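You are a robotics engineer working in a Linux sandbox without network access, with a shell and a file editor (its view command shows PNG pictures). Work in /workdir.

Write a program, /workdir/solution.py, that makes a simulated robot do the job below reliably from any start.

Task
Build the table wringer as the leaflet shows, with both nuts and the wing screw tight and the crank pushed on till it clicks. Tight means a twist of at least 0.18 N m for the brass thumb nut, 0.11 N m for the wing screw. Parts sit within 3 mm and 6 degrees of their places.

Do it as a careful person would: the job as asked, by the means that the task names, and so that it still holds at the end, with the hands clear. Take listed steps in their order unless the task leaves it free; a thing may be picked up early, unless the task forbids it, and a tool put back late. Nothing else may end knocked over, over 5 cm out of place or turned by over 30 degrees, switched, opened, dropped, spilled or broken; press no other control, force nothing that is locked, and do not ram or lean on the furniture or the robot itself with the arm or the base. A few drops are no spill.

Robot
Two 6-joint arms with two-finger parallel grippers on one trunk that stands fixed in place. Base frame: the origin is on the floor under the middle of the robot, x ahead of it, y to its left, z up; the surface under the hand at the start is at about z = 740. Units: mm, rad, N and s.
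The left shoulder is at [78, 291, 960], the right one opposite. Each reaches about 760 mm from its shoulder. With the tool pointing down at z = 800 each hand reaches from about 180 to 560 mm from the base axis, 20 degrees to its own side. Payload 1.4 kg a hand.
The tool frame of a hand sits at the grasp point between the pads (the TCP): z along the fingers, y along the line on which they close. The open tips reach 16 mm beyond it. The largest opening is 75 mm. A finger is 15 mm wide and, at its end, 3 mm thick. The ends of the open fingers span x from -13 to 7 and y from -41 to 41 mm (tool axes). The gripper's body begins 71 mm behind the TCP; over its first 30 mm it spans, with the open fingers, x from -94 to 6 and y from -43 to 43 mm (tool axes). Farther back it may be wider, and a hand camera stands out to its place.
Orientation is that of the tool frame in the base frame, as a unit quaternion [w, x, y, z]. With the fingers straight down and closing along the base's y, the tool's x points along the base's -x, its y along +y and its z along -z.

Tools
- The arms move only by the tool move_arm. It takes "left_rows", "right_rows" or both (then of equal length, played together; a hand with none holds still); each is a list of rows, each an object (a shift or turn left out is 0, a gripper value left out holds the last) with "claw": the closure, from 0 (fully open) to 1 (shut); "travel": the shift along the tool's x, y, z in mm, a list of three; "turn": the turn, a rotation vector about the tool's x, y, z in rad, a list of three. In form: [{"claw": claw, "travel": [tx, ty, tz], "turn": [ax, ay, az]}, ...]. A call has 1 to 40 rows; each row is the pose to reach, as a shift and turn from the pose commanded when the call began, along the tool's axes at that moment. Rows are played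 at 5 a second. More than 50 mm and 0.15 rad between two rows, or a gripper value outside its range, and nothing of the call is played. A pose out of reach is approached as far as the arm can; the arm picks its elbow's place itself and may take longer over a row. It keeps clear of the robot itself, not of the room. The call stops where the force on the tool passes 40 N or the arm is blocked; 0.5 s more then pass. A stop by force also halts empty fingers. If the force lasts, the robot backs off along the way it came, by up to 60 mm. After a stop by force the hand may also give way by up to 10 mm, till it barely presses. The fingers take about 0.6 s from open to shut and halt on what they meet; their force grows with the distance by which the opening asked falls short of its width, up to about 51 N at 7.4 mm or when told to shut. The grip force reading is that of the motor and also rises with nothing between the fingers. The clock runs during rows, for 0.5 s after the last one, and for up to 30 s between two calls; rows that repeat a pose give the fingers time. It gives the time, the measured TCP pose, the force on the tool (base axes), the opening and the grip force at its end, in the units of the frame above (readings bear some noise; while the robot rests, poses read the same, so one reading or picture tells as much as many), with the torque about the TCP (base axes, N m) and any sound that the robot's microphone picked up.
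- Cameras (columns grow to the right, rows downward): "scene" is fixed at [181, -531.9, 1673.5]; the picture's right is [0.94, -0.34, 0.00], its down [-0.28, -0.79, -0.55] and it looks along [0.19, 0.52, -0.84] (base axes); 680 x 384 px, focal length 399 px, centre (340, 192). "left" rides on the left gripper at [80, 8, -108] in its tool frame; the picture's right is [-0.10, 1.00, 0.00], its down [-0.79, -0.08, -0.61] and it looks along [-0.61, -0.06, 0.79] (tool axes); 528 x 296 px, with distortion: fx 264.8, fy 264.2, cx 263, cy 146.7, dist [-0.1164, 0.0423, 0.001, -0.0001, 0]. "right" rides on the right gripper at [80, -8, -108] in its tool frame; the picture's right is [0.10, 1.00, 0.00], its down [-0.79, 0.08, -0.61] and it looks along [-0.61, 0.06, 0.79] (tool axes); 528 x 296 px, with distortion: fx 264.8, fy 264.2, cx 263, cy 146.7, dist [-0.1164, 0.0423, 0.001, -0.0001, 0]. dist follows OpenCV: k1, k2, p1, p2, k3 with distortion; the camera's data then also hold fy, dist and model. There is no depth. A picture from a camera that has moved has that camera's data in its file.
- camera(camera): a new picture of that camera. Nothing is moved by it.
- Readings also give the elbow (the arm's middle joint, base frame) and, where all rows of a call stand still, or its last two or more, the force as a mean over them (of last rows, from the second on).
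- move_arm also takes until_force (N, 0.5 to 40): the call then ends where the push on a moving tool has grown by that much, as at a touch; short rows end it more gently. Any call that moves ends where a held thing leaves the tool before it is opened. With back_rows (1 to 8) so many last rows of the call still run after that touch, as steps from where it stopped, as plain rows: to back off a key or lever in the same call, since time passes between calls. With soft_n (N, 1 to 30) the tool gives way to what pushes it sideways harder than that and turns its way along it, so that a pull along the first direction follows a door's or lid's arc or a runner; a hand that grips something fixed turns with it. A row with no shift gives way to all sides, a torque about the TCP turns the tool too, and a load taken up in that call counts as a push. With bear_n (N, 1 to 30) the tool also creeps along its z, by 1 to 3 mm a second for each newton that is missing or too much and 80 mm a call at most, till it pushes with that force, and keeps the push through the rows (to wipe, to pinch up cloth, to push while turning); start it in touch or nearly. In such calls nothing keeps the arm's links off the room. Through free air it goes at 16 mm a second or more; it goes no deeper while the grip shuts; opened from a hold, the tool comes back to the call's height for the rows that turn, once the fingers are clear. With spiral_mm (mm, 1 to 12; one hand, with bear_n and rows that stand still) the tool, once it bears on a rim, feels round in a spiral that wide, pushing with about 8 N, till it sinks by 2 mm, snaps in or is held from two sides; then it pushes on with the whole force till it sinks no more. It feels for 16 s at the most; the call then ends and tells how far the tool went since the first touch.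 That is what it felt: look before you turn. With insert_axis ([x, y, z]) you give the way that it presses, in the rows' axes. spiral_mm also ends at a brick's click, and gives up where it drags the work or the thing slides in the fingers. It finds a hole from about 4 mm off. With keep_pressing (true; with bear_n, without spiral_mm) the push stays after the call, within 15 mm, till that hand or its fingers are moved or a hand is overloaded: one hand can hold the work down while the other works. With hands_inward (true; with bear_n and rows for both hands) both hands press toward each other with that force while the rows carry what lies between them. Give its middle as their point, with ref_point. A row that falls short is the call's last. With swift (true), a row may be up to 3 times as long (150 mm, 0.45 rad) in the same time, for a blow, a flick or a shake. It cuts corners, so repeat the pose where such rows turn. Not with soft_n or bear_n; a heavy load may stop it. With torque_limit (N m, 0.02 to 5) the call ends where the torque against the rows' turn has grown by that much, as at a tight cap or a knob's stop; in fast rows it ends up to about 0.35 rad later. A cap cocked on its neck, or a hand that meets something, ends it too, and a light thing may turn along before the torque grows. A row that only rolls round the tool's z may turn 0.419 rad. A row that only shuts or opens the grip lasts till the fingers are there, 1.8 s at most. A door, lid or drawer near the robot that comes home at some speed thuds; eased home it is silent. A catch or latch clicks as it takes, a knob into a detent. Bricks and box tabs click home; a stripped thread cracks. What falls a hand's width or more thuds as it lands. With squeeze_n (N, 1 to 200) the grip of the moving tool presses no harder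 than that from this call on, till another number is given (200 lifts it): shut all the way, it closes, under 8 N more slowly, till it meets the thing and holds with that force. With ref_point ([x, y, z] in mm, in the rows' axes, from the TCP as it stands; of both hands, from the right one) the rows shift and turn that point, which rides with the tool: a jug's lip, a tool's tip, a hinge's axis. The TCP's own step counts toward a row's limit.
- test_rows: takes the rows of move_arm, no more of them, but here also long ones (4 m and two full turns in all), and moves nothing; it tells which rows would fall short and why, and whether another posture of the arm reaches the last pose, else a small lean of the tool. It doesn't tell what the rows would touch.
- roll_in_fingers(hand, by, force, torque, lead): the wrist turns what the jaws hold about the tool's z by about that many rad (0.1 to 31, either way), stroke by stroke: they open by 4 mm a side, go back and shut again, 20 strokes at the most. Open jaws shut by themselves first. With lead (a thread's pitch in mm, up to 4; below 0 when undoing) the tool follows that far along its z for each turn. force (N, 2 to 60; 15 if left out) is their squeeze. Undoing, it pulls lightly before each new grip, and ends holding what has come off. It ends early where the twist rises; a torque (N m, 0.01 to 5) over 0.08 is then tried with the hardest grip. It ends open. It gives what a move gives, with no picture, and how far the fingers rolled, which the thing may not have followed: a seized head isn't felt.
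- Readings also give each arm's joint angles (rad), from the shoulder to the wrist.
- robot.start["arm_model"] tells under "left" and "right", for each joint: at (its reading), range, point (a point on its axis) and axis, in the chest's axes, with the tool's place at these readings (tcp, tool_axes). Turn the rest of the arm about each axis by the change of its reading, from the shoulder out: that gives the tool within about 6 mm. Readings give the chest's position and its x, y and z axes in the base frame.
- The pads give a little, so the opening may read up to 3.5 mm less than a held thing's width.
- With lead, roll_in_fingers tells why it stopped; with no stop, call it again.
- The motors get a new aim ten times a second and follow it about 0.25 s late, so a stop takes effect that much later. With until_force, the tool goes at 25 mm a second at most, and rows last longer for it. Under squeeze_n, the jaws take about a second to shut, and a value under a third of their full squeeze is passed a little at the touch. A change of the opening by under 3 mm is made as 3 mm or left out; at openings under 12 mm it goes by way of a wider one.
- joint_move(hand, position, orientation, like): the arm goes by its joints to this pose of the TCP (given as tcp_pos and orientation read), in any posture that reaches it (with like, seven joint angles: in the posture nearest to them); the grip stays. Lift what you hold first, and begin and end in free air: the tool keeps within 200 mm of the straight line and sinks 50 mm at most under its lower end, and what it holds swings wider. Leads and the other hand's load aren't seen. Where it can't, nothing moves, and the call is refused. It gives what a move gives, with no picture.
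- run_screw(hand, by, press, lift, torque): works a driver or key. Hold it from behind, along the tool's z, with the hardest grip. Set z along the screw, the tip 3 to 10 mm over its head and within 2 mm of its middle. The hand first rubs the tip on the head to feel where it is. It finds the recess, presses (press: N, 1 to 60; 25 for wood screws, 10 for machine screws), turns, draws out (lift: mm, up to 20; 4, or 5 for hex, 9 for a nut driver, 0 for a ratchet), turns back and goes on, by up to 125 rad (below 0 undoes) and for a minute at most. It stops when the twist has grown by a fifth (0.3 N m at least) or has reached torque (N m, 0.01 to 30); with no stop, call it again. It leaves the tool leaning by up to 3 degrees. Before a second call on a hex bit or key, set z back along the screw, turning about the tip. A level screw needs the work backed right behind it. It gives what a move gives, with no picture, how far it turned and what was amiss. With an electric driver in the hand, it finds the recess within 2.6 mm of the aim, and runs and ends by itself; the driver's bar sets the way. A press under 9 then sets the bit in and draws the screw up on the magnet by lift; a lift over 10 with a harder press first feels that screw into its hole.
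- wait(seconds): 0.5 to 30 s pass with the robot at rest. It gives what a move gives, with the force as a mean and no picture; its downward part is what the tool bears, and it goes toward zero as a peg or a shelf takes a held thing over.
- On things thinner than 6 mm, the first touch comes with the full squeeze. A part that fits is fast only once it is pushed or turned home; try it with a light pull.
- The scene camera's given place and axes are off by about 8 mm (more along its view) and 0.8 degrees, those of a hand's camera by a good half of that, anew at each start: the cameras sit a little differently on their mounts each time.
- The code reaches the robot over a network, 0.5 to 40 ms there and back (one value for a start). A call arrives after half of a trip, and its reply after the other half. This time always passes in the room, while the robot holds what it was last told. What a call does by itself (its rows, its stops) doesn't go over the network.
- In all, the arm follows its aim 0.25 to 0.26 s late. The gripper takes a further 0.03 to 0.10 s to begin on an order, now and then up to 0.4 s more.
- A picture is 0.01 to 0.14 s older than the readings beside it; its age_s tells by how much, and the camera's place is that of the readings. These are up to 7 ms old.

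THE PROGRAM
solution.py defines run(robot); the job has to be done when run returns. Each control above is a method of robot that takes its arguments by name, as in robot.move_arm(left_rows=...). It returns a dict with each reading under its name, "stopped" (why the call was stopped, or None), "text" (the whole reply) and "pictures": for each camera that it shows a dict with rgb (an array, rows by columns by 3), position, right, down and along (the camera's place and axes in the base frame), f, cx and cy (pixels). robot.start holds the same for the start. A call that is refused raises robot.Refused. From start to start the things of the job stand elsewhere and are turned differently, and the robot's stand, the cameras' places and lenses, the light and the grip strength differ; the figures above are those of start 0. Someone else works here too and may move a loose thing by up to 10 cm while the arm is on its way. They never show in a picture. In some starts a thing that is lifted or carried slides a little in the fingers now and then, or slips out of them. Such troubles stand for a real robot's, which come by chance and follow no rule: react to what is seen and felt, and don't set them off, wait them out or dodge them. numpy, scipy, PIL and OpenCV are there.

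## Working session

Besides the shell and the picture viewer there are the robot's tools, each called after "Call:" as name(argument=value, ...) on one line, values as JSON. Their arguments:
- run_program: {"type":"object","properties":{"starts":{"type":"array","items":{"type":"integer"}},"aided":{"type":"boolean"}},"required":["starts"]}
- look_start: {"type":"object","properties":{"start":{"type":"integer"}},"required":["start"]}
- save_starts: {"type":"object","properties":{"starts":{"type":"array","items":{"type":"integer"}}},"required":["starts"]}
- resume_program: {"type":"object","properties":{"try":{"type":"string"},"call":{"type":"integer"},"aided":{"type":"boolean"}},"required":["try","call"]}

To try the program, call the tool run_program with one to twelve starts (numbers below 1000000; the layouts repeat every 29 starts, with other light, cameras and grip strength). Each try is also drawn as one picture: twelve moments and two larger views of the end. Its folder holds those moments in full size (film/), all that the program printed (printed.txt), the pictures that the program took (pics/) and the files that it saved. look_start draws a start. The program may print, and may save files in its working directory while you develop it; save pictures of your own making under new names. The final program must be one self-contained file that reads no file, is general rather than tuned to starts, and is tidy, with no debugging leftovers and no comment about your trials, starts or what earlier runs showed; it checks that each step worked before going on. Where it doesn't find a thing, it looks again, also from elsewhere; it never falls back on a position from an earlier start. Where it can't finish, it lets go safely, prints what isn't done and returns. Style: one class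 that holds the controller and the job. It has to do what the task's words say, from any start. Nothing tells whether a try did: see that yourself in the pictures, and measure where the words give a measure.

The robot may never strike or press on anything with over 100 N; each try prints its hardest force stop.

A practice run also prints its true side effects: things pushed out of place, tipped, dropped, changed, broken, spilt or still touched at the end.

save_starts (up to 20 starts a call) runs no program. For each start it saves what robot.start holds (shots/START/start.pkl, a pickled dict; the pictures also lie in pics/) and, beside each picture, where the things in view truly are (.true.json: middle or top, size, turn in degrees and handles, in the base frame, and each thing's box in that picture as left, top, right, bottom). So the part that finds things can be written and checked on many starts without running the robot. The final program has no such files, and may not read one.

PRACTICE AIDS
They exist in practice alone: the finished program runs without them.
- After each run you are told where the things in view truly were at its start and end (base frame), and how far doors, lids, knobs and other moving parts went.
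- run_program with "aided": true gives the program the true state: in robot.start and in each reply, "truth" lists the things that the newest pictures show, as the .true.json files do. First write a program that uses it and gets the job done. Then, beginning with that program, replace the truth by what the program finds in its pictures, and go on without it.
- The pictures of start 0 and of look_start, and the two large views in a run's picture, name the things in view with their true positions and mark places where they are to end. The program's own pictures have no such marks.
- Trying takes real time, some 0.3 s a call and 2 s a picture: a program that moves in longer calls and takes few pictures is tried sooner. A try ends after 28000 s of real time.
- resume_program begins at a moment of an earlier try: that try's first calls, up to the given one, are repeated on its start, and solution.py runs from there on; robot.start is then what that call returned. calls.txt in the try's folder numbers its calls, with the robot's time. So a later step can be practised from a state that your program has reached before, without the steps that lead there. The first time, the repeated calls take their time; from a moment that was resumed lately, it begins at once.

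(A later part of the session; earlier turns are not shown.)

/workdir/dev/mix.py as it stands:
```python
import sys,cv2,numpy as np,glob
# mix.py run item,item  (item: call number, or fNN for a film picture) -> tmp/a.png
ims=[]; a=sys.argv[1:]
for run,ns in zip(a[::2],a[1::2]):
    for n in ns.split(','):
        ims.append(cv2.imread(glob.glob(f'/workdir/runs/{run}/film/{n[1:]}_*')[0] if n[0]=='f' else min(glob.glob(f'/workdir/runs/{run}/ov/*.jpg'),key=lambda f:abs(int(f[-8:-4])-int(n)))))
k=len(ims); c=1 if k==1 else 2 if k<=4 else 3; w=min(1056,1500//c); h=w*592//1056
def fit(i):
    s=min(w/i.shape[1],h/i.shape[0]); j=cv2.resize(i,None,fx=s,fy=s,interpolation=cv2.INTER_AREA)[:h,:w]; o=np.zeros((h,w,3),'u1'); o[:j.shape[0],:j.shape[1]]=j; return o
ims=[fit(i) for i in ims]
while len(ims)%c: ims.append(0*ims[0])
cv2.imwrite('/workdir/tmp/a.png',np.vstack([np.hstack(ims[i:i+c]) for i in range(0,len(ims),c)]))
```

```bash
cd /workdir; cat runs/046_start273/log.txt | cut -c1-200; python3 dev/mix.py 046_start273 46,49,52,55,58,61,64,67,70 2>&1 | tail -1; ls runs/046_start273/ov
```

```text
44 222s holder [ 511.  -427.6  740. ] board [ 584.3 -397.4  792.7] -89
44 222s goal [ 417.1 -365.4  813.5] [ 404.6 -361.7  795.2] -16
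45 224s 0 plan (np.float32(33.0), np.float64(24.0), np.float64(51.0)) real (np.float32(37.0), np.float64(24.0), np.float64(61.0)) [-7.9 -3.6 -4.4] [ 0.7 -1.8  0.7] [-10.0, 0.9, 2.7]
46 224s   load 46 board share 0.87 n 128 w 48.7 [-0.1  0.1  2. ] [0.3 0.1 0.1]
48 225s 2 plan (np.float32(30.0), np.float64(24.0), np.float64(50.0)) real (np.float32(44.0), np.float64(24.0), np.float64(71.0)) [-19.8   1.   -3.5] [ 0.8 -5.6  1.8] [3.8, 2.4, 8.0]
49 225s   load 49 board share 0.92 n 121 w 49.0 [0.6 0.1 1.4] [ 0.6 -5.1 -0. ]
51 227s 4 plan (np.float32(30.0), np.float64(24.0), np.float64(60.0)) real (np.float32(25.0), np.float64(24.0), np.float64(57.0)) [ 3.3 -8.3  1.1] [2.8 0.1 0.5] [9.5, 0.4, -2.6]
52 227s   load 52 board share 0.95 n 119 w 49.0 [ 0.1  0.  -0.1] [ 0.1 -0.2 -0.1]
54 228s 6 plan (np.float32(31.0), np.float64(24.0), np.float64(65.0)) real (np.float32(27.0), np.float64(24.0), np.float64(62.0)) [ 3.6 -6.6 -0.6] [2.5 0.9 0.8] [7.5, 0.5, -2.7]
55 228s   load 55 board share 0.91 n 119 w 49.0 [ 0.   0.  -0.1] [-0.  -0.3  0. ]
57 229s 8 plan (np.float32(35.0), np.float64(24.0), np.float64(72.0)) real (np.float32(30.0), np.float64(24.0), np.float64(68.0)) [ 4.8 -6.2 -1.3] [2.3 1.3 0.6] [6.8, 0.0, -2.0]
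58 229s   load 58 board share 0.93 n 119 w 49.0 [ 0.   0.1 -0. ] [-0.1 -0.3 -0. ]
60 230s 10 plan (np.float32(42.0), np.float64(24.0), np.float64(78.0)) real (np.float32(37.0), np.float64(24.0), np.float64(74.0)) [ 6.3 -5.1 -2.3] [2.2 1.7 1. ] [5.4, 0.4, -3.0]
61 230s   load 61 board share 0.87 n 119 w 49.0 [ 0.  0. -0.] [-0.1 -0.3  0. ]
63 231s 12 plan (np.float32(29.0), np.float64(24.0), np.float64(53.0)) real (np.float32(23.0), np.float64(24.0), np.float64(54.0)) [ 8.8 -3.7 -4.1] [1.4 2.7 1. ] [5.4, -1.4, -3.9]
64 231s   load 64 board share 0.89 n 119 w 49.0 [-0.   0.1  0. ] [-0.1 -0.3 -0. ]
66 232s 14 plan (np.float32(27.0), np.float64(24.0), np.float64(43.0)) real (np.float32(26.0), np.float64(24.0), np.float64(44.0)) [ 7.7 -3.3 -4.1] [1.  2.4 0.9] [4.2, -1.2, -3.6]
67 232s   load 67 board share 0.94 n 119 w 49.0 [-0.   0.2  0. ] [-0.1 -0.3 -0. ]
0046.jpg
0046.pkl
0049.jpg
0049.pkl
0052.jpg
0052.pkl
0055.jpg
0055.pkl
0058.jpg
0058.pkl
0061.jpg
0061.pkl
0064.jpg
0064.pkl
0067.jpg
0067.pkl
```

View /workdir/tmp/a.png

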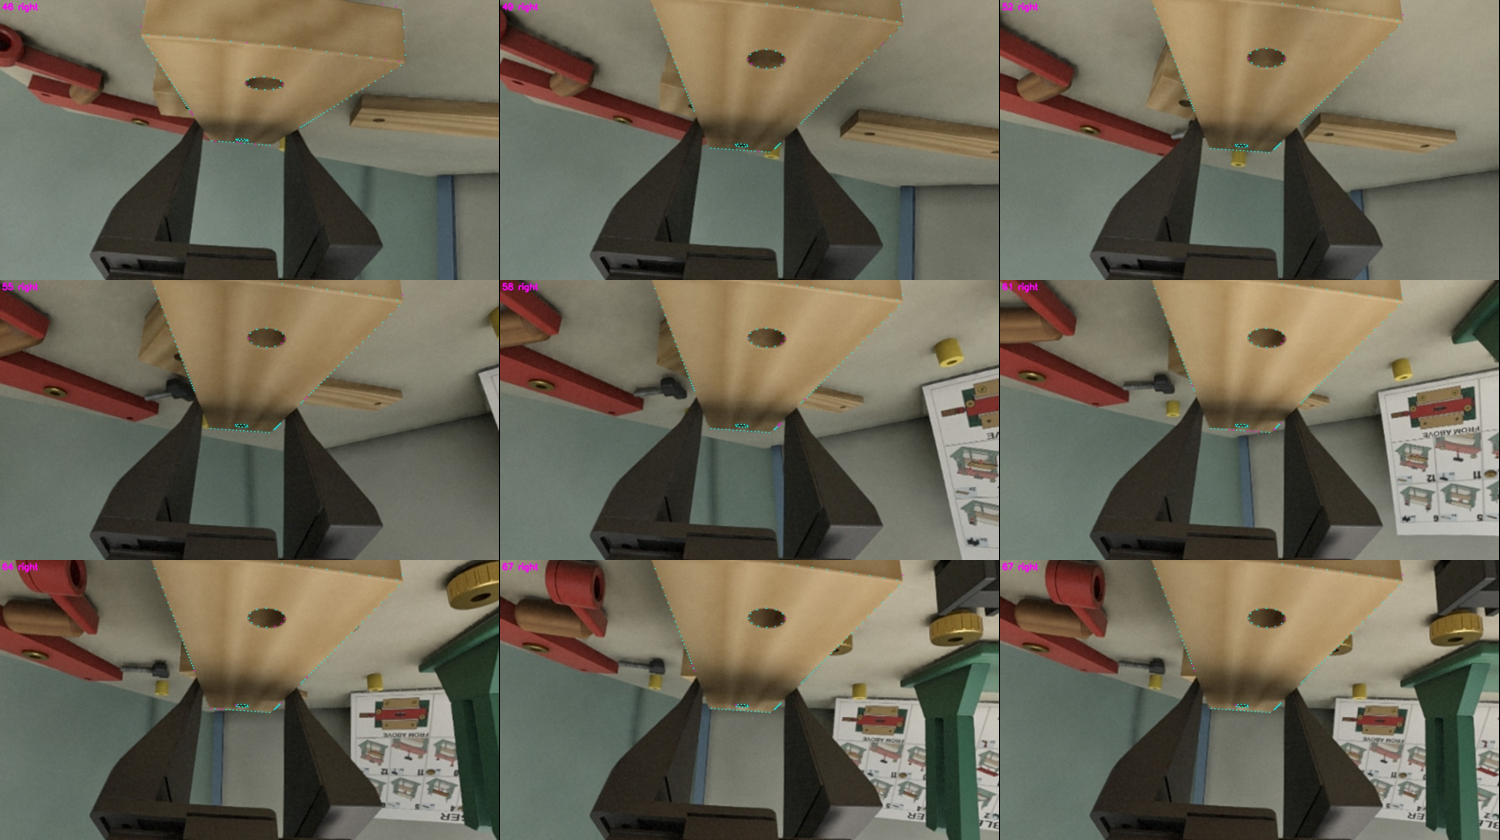

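```bash
cd /workdir; wc -l src/*.py; ls runs | tail -15; cat src/n_job.py
```

```text
    30 src/a_head.py
    94 src/b_geometry.py
   126 src/c_arm.py
   125 src/d_shapes.py
   120 src/e_parts.py
   331 src/f_picture.py
   210 src/fz_grips.py
   131 src/g_filter.py
   185 src/h_find.py
   266 src/i_motion.py
   271 src/j_plan.py
   241 src/k_survey.py
   167 src/l_hands.py
   286 src/m_walk.py
   437 src/n_job.py
     4 src/z_run.py
  3024 total
044_start239
044_start244
044_start251
044_start254
044_start257
045_start261
045_start264
045_start268
045_start272
045_start273
045_start280
045_start283
045_start284
045_start286
046_start273
    # -- putting parts in -----------------------------------------------------------------------

    def bring(self, thing, goal):
        """Picks a thing up with a grip that suits its goal, if need be by way of other places."""
        for _ in range(8):
            cost = self.pick_cost(thing)
            choices = list(self.tug_choices(thing)) if cost > POOR else []
            if choices:
                self.tug(thing, choices)
                continue
            if np.isinf(cost):
                thing.lost = not thing.seat
                raise Setback(f"the {thing.kind} is out of reach")
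            leg = self.plan(thing, goal)[0]
            self.pick(thing, leg)
            if leg.end is goal:
                return leg
            self.set_down(thing, leg.end, leg.end.poses[leg.last])
        raise Setback(f"the {thing.kind} does not get nearer to its place")

    def seat_tool(self, leg, mm):
        """The tool's pose that holds a leg's part at a distance from its seat."""
        return (self.frame.pose @ shift(mm * leg.spot.axis + leg.aside) @ leg.spot.pose @ leg.turn
                @ inv(leg.thing.held))

    def offset(self, leg):
        """The way from the seat to the held part, in the frame's axes."""
        return (inv(self.frame.pose) @ self.tool(leg.hand) @ leg.thing.held - leg.spot.pose)[:3, 3]

    def level(self, leg):
        return self.offset(leg) @ leg.spot.axis

    def advance(self, leg, way, steer=False, step=4, **options):
        """Shifts a part along the frame's axes; the order keeps its lead on the lagging arm.

        Steering also makes up for what the part is off the line into its seat."""
        hand, tool, held = leg.hand, self.tool(leg.hand), leg.thing.held
        motion = shift(self.frame.pose[:3, :3] @ way)
        if steer:
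            part, goal = tool @ held, self.seat_tool(leg, self.level(leg)) @ held
            turn = spin("z", 0.6 * yaw_of(goal @ inv(part)) * (leg.thing.model.radius > 70))
            motion = motion @ shift(0.8 * (goal - part)[:3, 3]) @ about(part[:3, 3], turn)
        here, there = self.aim(hand, np.array([tool, motion @ tool]))
        order = there @ inv(here) @ self.order[hand]
        return self.play(hand, self.line(self.order[hand], [order], step), hold=1, **options)

    def creep(self, leg, axis, mm, steer_above=np.inf, free_above=np.inf):
        """Leads a part down an axis in small steps, to a level; tells whether it got there."""
        levels, step = [self.offset(leg) @ axis], 2.5 if axis[2] else 4.5
        while levels[-1] > mm + 1:
            self.advance(leg, -min(step, levels[-1] - mm + step - 2) * axis, levels[-1] > steer_above)
            levels.append(self.offset(leg) @ axis)
            push = self.reply[leg.hand + "_force"] @ self.frame.pose[:3, :3] @ axis
            patience = 6 if levels[-1] > free_above else 3
            stuck = len(levels) >= patience and levels[-patience] - levels[-1] < 1.5
            if levels[-1] > mm + 1 and (push > 16 or stuck):
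                return False
        return True

    def feel(self, leg, mm):
        """Feels round with a part that has caught; tells whether it then sank in below a level."""
        hand = leg.hand
        self.relax(hand)
        way = -leg.spot.axis @ self.frame.pose[:3, :3].T @ self.tool(hand)[:3, :3]
        self.play(hand, [self.order[hand]], hold=0, bear_n=7, spiral_mm=5, insert_axis=way.tolist())
        self.order[hand] = self.reading(hand)
        self.shake(hand, 0.4 * DEG)
        return self.level(leg) < mm and norm(np.cross(self.offset(leg), leg.spot.axis)) < 8

    def centre(self, leg):
        """Finds the middle of a roller's play between the cheeks by feel; its ends are out of sight."""
        along, ends = np.array([1.0, 0, 0]), []
        self.advance(leg, (leg.spot.touches[0] - 15 - self.level(leg)) * leg.spot.axis)
        for side, mm in ((1, 7), (-1, 19)):
            self.advance(leg, side * mm * along)
            self.creep(leg, -side * along, -18)
            ends.append(self.offset(leg)[0])
        tool, thing = self.tool(leg.hand), leg.thing
        if ends[0] - ends[1] < 22:
            thing.held = thing.gripped = (inv(tool) @ shift(-np.mean(ends) * self.frame.pose[:3, 0])
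                                          @ tool @ thing.held)
        self.advance(leg, 12 * along)

    def line_up(self, leg):
        """Looks at the part and the frame together."""
        pic = self.look(leg.hand)
        if not self.anchor(pic) and self.misplaced(pic):
            self.jolted.add(leg.hand)
            raise Setback("the frame is not where it was")
        fit = self.check_load(leg.hand, pic)
        if fit.share < 0.4 and fit.count > 40 and self.level(leg) > leg.spot.touches[0]:
            leg.thing.askew = True
            raise Setback(f"the {leg.thing.kind} can't be made out in the fingers")
        slid = untwist(leg.thing.held @ leg.thing.grip)
        if norm(slid[:3]) + 40 * norm(slid[3:]) > 6 and not self.feasible(
                leg.hand, np.array([self.seat_tool(leg, mm) for mm in (self.level(leg), leg.drop)]), 0.02):
            raise Setback(f"the {leg.thing.kind} has slid in the fingers")

    def lead_in(self, leg):
        """Leads a part past each point at which it may catch; tells whether it got to its seat."""
        spot, end, seen = leg.spot, leg.drop or leg.spot.rest - 1, np.inf
        touches = [touch for touch in spot.touches if touch > end]
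        deep = spot.rest + np.clip(min(spot.touches) - spot.rest - 5.5, 2, 4.5)
        deep = max(min(spot.touches) - 12, leg.drop + 4) if leg.drop else deep
        for touch in touches + [end]:
            last, mm = touch == end, max(touch - 6, end)
            if last:
                leg.aside = spot.bias
            way = self.level(leg) - touch - (5 if last else 9)
            count = int(np.ceil((way - 2) / 20))
            clear = all(self.advance(leg, -way / count * spot.axis, True, 6, until_force=22)
                        for _ in range(count))
            if clear and touch < seen - 40 and not last:
                seen = touch
                self.line_up(leg)
            limits = (-np.inf, np.inf) if last else (touch + 1, touch + 2)
            if not (clear and self.creep(leg, spot.axis, mm, *limits)):
                if self.level(leg) < deep:
                    break
                if not self.feel(leg, max(mm - 3, deep)):
                    return False
            if "roller" in spot.kind and touch == touches[0]:
                self.centre(leg)
        if self.level(leg) < leg.drop - 5 and leg.drop:
            self.advance(leg, (leg.drop - self.level(leg)) * spot.axis, True)
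        return True

    def insert(self, thing, leg, spot):
        """Brings a part into its seat, trying a little aside where it catches, and lets go of it."""
        leg.thing, leg.spot, leg.aside = thing, spot, np.zeros(3)
        leg.turn = inv(leg.end.pose) @ leg.end.ends[leg.last]
        leg.drop = norm((leg.end.poses - leg.end.ends)[leg.last][:3, 3])
        hovers = np.array([self.seat_tool(leg, spot.free + more) for more in (24, 12, 0)])
        self.travel(leg.hand, next((T for T in hovers if self.feasible(leg.hand, T[None], 0.06)), hovers[-1]))
        self.settle(leg.hand)
        try:
            self.line_up(leg)
            self.advance(leg, np.zeros(3), True)
            sight = (self.tool(leg.hand) @ self.mount[leg.hand])[:3, 2] @ self.frame.pose[:3, :3]
            sight = (2.5, 0, 0) if "roller" in spot.kind else unit(sight * (1 - spot.axis))
            for _ in ASIDES:
                leg.aside = np.multiply(ASIDES[thing.snags % len(ASIDES)], sight)
                thing.snags += 1
                if self.lead_in(leg):
                    if spot.kind == "crank":
                        self.relax(leg.hand)
                    pose = self.frame.pose @ shift(spot.rest * spot.axis + leg.aside) @ spot.pose @ (
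                        np.eye(4) if spot.kind == "crank" else leg.turn)
                    self.let_go(leg.hand, pose, leg.end.slack)
                    return self.attach(thing, spot, pose)
                if leg.hand in self.jolted:
                    break
                self.advance(leg, (spot.touches[0] + 14 - self.level(leg)) * spot.axis, step=6)
                self.settle(leg.hand)
                self.advance(leg, (spot.touches[0] + 12 - self.level(leg)) * spot.axis, True)
            raise Setback(f"the {thing.kind} does not go in")
        except Setback:
            if thing.hand:
                self.mishaps[leg.hand].append(self.seat_tool(leg, leg.drop))
                self.advance(leg, (spot.free - self.level(leg)) * spot.axis, step=8)
            raise

    def gauge(self, pic, thing, heights):
        """Measures the way from a part's seat to the part, trying some heights.

        Gives that way, or None, and whether the part would have had to show in its seat."""
        anchored = self.anchor(pic)
        back, others = inv(self.eye(pic)), self.occluders(pic, thing)
        axis = self.frame.pose[:3, :3] @ thing.seat.axis
        turns = WOBBLES.get(thing.kind, np.eye(4)[None])
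        *sideways, lengthwise, k = grid((-1.5, 0, 1.5), (-1.5, 0, 1.5), np.arange(-4, 4.1), range(len(turns)))
        motions = shift(*np.roll([*sideways, lengthwise], int(thing.seat.axis[0]), 0)) @ turns[k]
        spread = np.diag([1.0] * 3 + [(1 / thing.model.radius) ** 2] * 3) + thing.model.slack
        fits = []
        for height in heights:
            T = back @ shift((height - self.height(thing)) * axis) @ thing.pose
            fits.append(seek(pic, thing.model, T, motions, spread, others))
            if fits[-1].share > 0.8 and fits[-1].count > 35:
                break
        merits = [(fit.share - 0.1 * (k > 0)) * (fit.count >= 12) for k, fit in enumerate(fits)]
        if max(merits) <= 0.6:
            return None, anchored and fits[0].count > 30
        pose = inv(back) @ fits[np.argmax(merits)].T
        offset = (inv(self.frame.pose) @ pose - thing.seat.pose)[:3, 3]
        thing.pose = (shift((offset @ thing.seat.axis - self.height(thing)) * axis) @ thing.pose
                      @ spin("z", yaw_of(inv(thing.pose) @ pose) * (thing.kind == "screw")))
        return offset, True

    def inspect(self, thing, hand):
        """Tells whether a part sits in its place; a doubt is settled by views from elsewhere."""
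        spot, faults, blanks = thing.seat, 0, 0
        heights = np.r_[spot.rest, np.arange(spot.rest + 8, spot.touches[0] + 4, 8)]
        points = apply(thing.pose, thing.model.points)
        for view in range(7):
            offset, exposed = self.gauge(self.look_at(points) if view else self.look(hand), thing, heights)
            if offset is None:
                blanks += exposed
            elif offset @ spot.axis < spot.rest + 6 and norm(offset[:2]) < LOOSE.get(thing.kind, np.inf):
                return True
            else:
                faults += 1
            if faults == 2 or blanks == 4:
                break
        thing.lost = not faults
        return False

    def turning(self, thing, spot):
        """The hand, the grip and the range of angles with which a nut or screw is best turned."""
        thread, choices = THREADS[thing.kind], []
        angles = np.arange(144) * 5 * DEG
        for hand, tilt in product(HANDS, (0, 10, 20, 30)):
            grip = grips([(0, 0, thread.height)], (0,), (tilt,), 0, (thread.depth,)).poses[0]
            tools = self.frame.pose @ spot.pose @ spin("z", angles[:72]) @ grip
            good = self.reach(hand, np.stack([tools, shift(0, 0, spot.rest) @ tools])).min(0) > 0.07
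            if good.any():
                good[good] = self.clearance(hand, tools[good], thread.opening, [thing], alone=True) > 4
                runs = np.flatnonzero(np.r_[True, ~np.tile(good, 2), True]) - 1
                k = np.diff(runs).argmax()
                low, high = angles[runs[k] + 1], angles[runs[k + 1] - 1]
                arc = min(high - low, np.pi)
                arc -= (arc + 1e-6) % thread.sector - 1e-6
                choices.append(Record(hand=hand, grip=grip, arc=arc, low=(low + high - arc) / 2,
                                      merit=arc / DEG - tilt))
        best = max(choices, key=lambda choice: choice.merit, default=None)
        return best if best and best.arc > 85 * DEG else None

    def tighten(self, thing, spot):
        """Turns a nut or screw down, stroke by stroke, till it resists with the twist asked for."""
        thread, way = THREADS[thing.kind], self.turning(thing, spot)
        if way is None:
            raise Setback(f"no hand can turn the {thing.kind}")
        hand, middle, high = way.hand, way.low + way.arc / 2, way.low + way.arc + 0.05

        def tools(angles):
            at = shift(thing.pose[:3, 3]) @ spin("z", yaw_of(self.frame.pose) + angles)
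            return at @ way.grip

        def arc(a, b, step):
            return self.aim(hand, tools(np.linspace(a, b, int(abs(b - a) / step) + 2)[1:]))

        self.travel(hand, self.raised(hand, tools(middle), 35), thread.opening)
        self.settle(hand)
        self.gauge(self.look(hand), thing, [self.height(thing)])
        self.approach(hand, tools(middle), 2, 1, 8)
        angle, friction, held, tight = middle, [], True, False
        for stroke in range(int((self.height(thing) + 6) / PITCH * 2 * np.pi / way.arc)):
            if stroke % 5 == 4:
                self.gauge(self.look(hand), thing, [self.height(thing)])
            start = high - (high - yaw_of(inv(self.frame.pose) @ thing.pose)) % thread.sector
            self.play(hand, arc(angle, start, 0.26), hold=1, swift=True)
            self.set_fingers(hand, 0, squeeze_n=30)
            angle, held = start, self.width(hand) > thread.least
            if held:
                step = 0.13 if self.height(thing) > 2 else 0.08
                free = self.play(hand, arc(start, way.low, step), hold=0, torque_limit=0.15)
                angle = way.low if free else middle + wrap(yaw_of(self.tool(hand) @ inv(tools(middle))))
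                friction += [self.reply[hand + "_torque"][2]] * free
                enough, twists = np.clip(np.median(friction + [0.1]), 0.05, 0.2) + thread.twist, [0]
                while not (tight or free) and angle > way.low - 0.1:
                    angle -= 0.05
                    self.move(hand, tools(angle), hold=1)
                    twists.append(self.reply[hand + "_torque"][2])
                    tight = min(twists[-2:]) >= enough
            self.set_fingers(hand, thread.opening, squeeze_n=200)
            sunk = min(PITCH * (start - angle) / 2 / np.pi, max(self.height(thing), 0))
            thing.pose = shift(0, 0, -sunk) @ thing.pose @ spin("z", angle - start)
            if tight or not held:
                break
        self.play(hand, arc(angle, middle, 0.11), hold=0)
        self.move(hand, self.raised(hand, tools(middle), 35), 8)
        if not held:
            thing.sits = self.inspect(thing, hand)
        if not tight:
            raise Setback(f"the {thing.kind} does not get tight")

    def pushing(self, crank, spot):
        """The best way to push on the crank's hub, as a leg; None if there is none."""
        tools, axis = self.frame.pose @ spot.pose @ PUSHES.poses, self.frame.pose[:3, 0]
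        ways, best = shift(np.outer((-2, 30, -45), axis))[:, None] @ tools, (np.inf, None)
        for hand in HANDS:
            margin = self.reach(hand, ways).min(0)
            for k in np.argsort(np.where(margin > 0.04, PUSHES.costs + 2 * np.maximum(
                    1 - margin / 0.25, 0) ** 2, np.inf))[:min((margin > 0.04).sum(), 60)]:
                gap = self.clearance(hand, ways[:2, k], 0, [crank] + self.all_of("wooden roller"), alone=True)
                cost = PUSHES.costs[k] + 2 * max(1 - margin[k] / 0.25, 0) ** 2 + 3 * max(
                    1 - gap.min() / 15, 0) ** 2
                if gap.min() > 4 and cost < best[0]:
                    best = cost, Record(hand=hand, spot=spot, aside=np.zeros(3), turn=np.eye(4), cost=cost,
                                        thing=Record(held=inv(PUSHES.poses[k]), model=crank.model))
        return best[1]

    def click_home(self, crank, spot):
        """Pushes the crank, which hangs loosely on its shaft, along the shaft till it clicks."""
        leg = self.pushing(crank, spot)
        if leg is None:
            raise Setback("no hand can push the crank home")
        self.travel(leg.hand, self.seat_tool(leg, 30), 0)
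        self.settle(leg.hand)
        self.anchor(self.look(leg.hand))
        for _ in range(28):
            if (not self.advance(leg, -4 * spot.axis, True, 3) or self.clicked or self.level(leg) < -14
                    or self.reply[leg.hand + "_force"] @ self.frame.pose[:3, 0] > 33):
                break
        self.move(leg.hand, self.seat_tool(leg, 30), 8)
        crank.sits = self.inspect(crank, leg.hand)
        if not (crank.sits and self.clicked):
            raise Setback("the crank does not click home")

    def height(self, thing):
        """How far a part in the frame is known to be from its seat."""
        return apply(inv(self.frame.pose), thing.pose[:3, 3]) @ thing.seat.axis - (
            thing.seat.pose[:3, 3] @ thing.seat.axis)

    def install(self, spot):
        """Brings one part to its seat, and sees to it that it sits there."""
        if not any(t.seat for t in self.things) and apart(self.station[None], self.frame.pose[None]) > 40:
            self.place_frame()
        thing = next((thing for thing in self.things if thing.seat is spot), None)
        if thing is None or not (thing.sits or np.isinf(self.pick_cost(thing))):
            thing = thing or min((t for t in self.all_of(spot.kind) if not t.seat),
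                                 key=lambda t: (not (t.begun and self.handy(t)), self.pick_cost(t)))
            thing.begun = True
            leg, self.clicked = self.bring(thing, self.seating(spot, wary=True)), False
            self.insert(thing, leg, spot)
            thing.sits = spot.kind == "crank" or self.inspect(thing, leg.hand)
            if not thing.sits:
                raise Setback(f"the {thing.kind} does not sit in its place")
            if not spot.rest and spot.kind != "crank":
                thing.pose = shift(0, 0, -self.height(thing)) @ thing.pose
        if spot.kind in THREADS:
            self.tighten(thing, spot)
        elif spot.kind == "crank" and not self.clicked:
            self.click_home(thing, spot)

    def review(self, spot):
        """Looks whether a loose part still sits in its place, and puts it in anew if it does not."""
        for thing in self.things:
            if thing.seat is spot and thing.sits:
                thing.sits = self.inspect(thing, "left")
        self.recover()
        self.install(spot)

    # -- the job --------------------------------------------------------------------------------

    def search(self):
        """Looks for the things that have fallen or were moved, beginning where they were last."""
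        lost = [thing.pose[:3, 3] for thing in self.things if thing.lost]
        if self.missing():
            away = norm(CELLS[:, None, :2] - np.array(lost)[:, :2]).min(1) if lost else abs(CELLS[:, 1]) / 8
            odds = np.exp(-(away / 110) ** 2) + 0.03 * np.exp(-(away / 350) ** 2) + 0.004
            self.comb(odds * (apply_planes(self.table, CELLS) < 0), [], 20)

    def check_round(self, point):
        """Looks whether the things round a place where a hand has knocked still lie as they did."""
        near = [t for t in self.things if t.kind in (*GRIPS, "holder") and not (t.seat or t.lost)
                and norm((apply(t.pose, t.model.middle) - point)[:2]) < 140 + t.model.radius / 2]
        misses = {id(thing): 0 for thing in near}
        for _ in range(3):
            if near:
                pic = self.look_at(np.concatenate([apply(t.pose, t.model.points[::8]) for t in near]))
                self.anchor(pic)
                fits = [self.locate(pic, thing, insist=True) for thing in near]
                for thing, fit in zip(near, fits):
                    misses[id(thing)] += fit.count > 30
                near = [thing for thing, fit in zip(near, fits) if not fit.good]
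        for thing in near:
            thing.lost = misses[id(thing)] > 1

    def recover(self):
        """Frees a hand that was stopped, puts back what a hand holds, and finds what is lost."""
        jolted, self.jolted = self.jolted, set()
        for hand in jolted:
            self.shaken = True
            self.knocks.append(self.tool(hand)[:3, 3])
            self.move(hand, self.raised(hand, self.tool(hand), 60), 8, until_force=18)
        for thing in filter(None, self.load.values()):
            self.put_back(thing)
        if self.shaken:
            self.refind_frame()
        while self.knocks:
            self.check_round(self.knocks.pop())
        self.search()
        for thing in self.things:
            if thing.lost and (thing.seat or thing.kind == "holder"):
                thing.lost = False
                thing.sits = bool(thing.seat) and self.inspect(thing, "left")
        if self.missing():
            raise Setback("not found: " + ", ".join(self.missing()))
        self.tell_ends(*self.all_of("wooden roller"))

    def persist(self, action, *arguments, tries=10):
        """Does a step; after a setback it puts things in order and begins the step anew."""
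        for attempt in range(1, tries + 1):
            try:
                self.recover()
                return action(*arguments)
            except Setback as setback:
                print(f"Setback: {setback}.")
                if attempt == tries:
                    raise

    def release(self, hand):
        """Puts back what a hand holds; failing that, lowers it on to whatever is under it."""
        try:
            self.put_back(self.load[hand])
        except Setback:
            if self.load[hand]:
                self.move(hand, shift(0, 0, TABLE - self.tool(hand)[2, 3]) @ self.tool(hand), 5, until_force=15)
                self.let_go(hand, self.tool(hand) @ self.load[hand].held, 10)

    def withdraw(self):
        """Sets down what the hands hold, and takes them out of the way."""
        for hand in sorted(HANDS, key=lambda hand: not self.load[hand]):
            try:
                if self.load[hand]:
                    self.release(hand)
                self.go(hand, PARKED[hand])
            except Setback as setback:
                print(f"The {hand} hand stays where it is: {setback}.")

    def work(self):
        """Does the job, or tells what is left of it."""
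        spots = [spot for step in STEPS for spot in step]
        try:
            self.learn_cameras()
            self.survey()
            self.persist(self.place_frame)
            while spots:
                self.persist(self.install, spots[0])
                spots.pop(0)
            for spot in STEPS[-3][:1] + STEPS[-2]:
                self.persist(self.review, spot)
            print("The wringer is built.")
        except Exception as trouble:
            print(f"Stopped, as {trouble}. Not done: " + ", ".join(spot.kind for spot in spots) + ".")
        self.withdraw()
```

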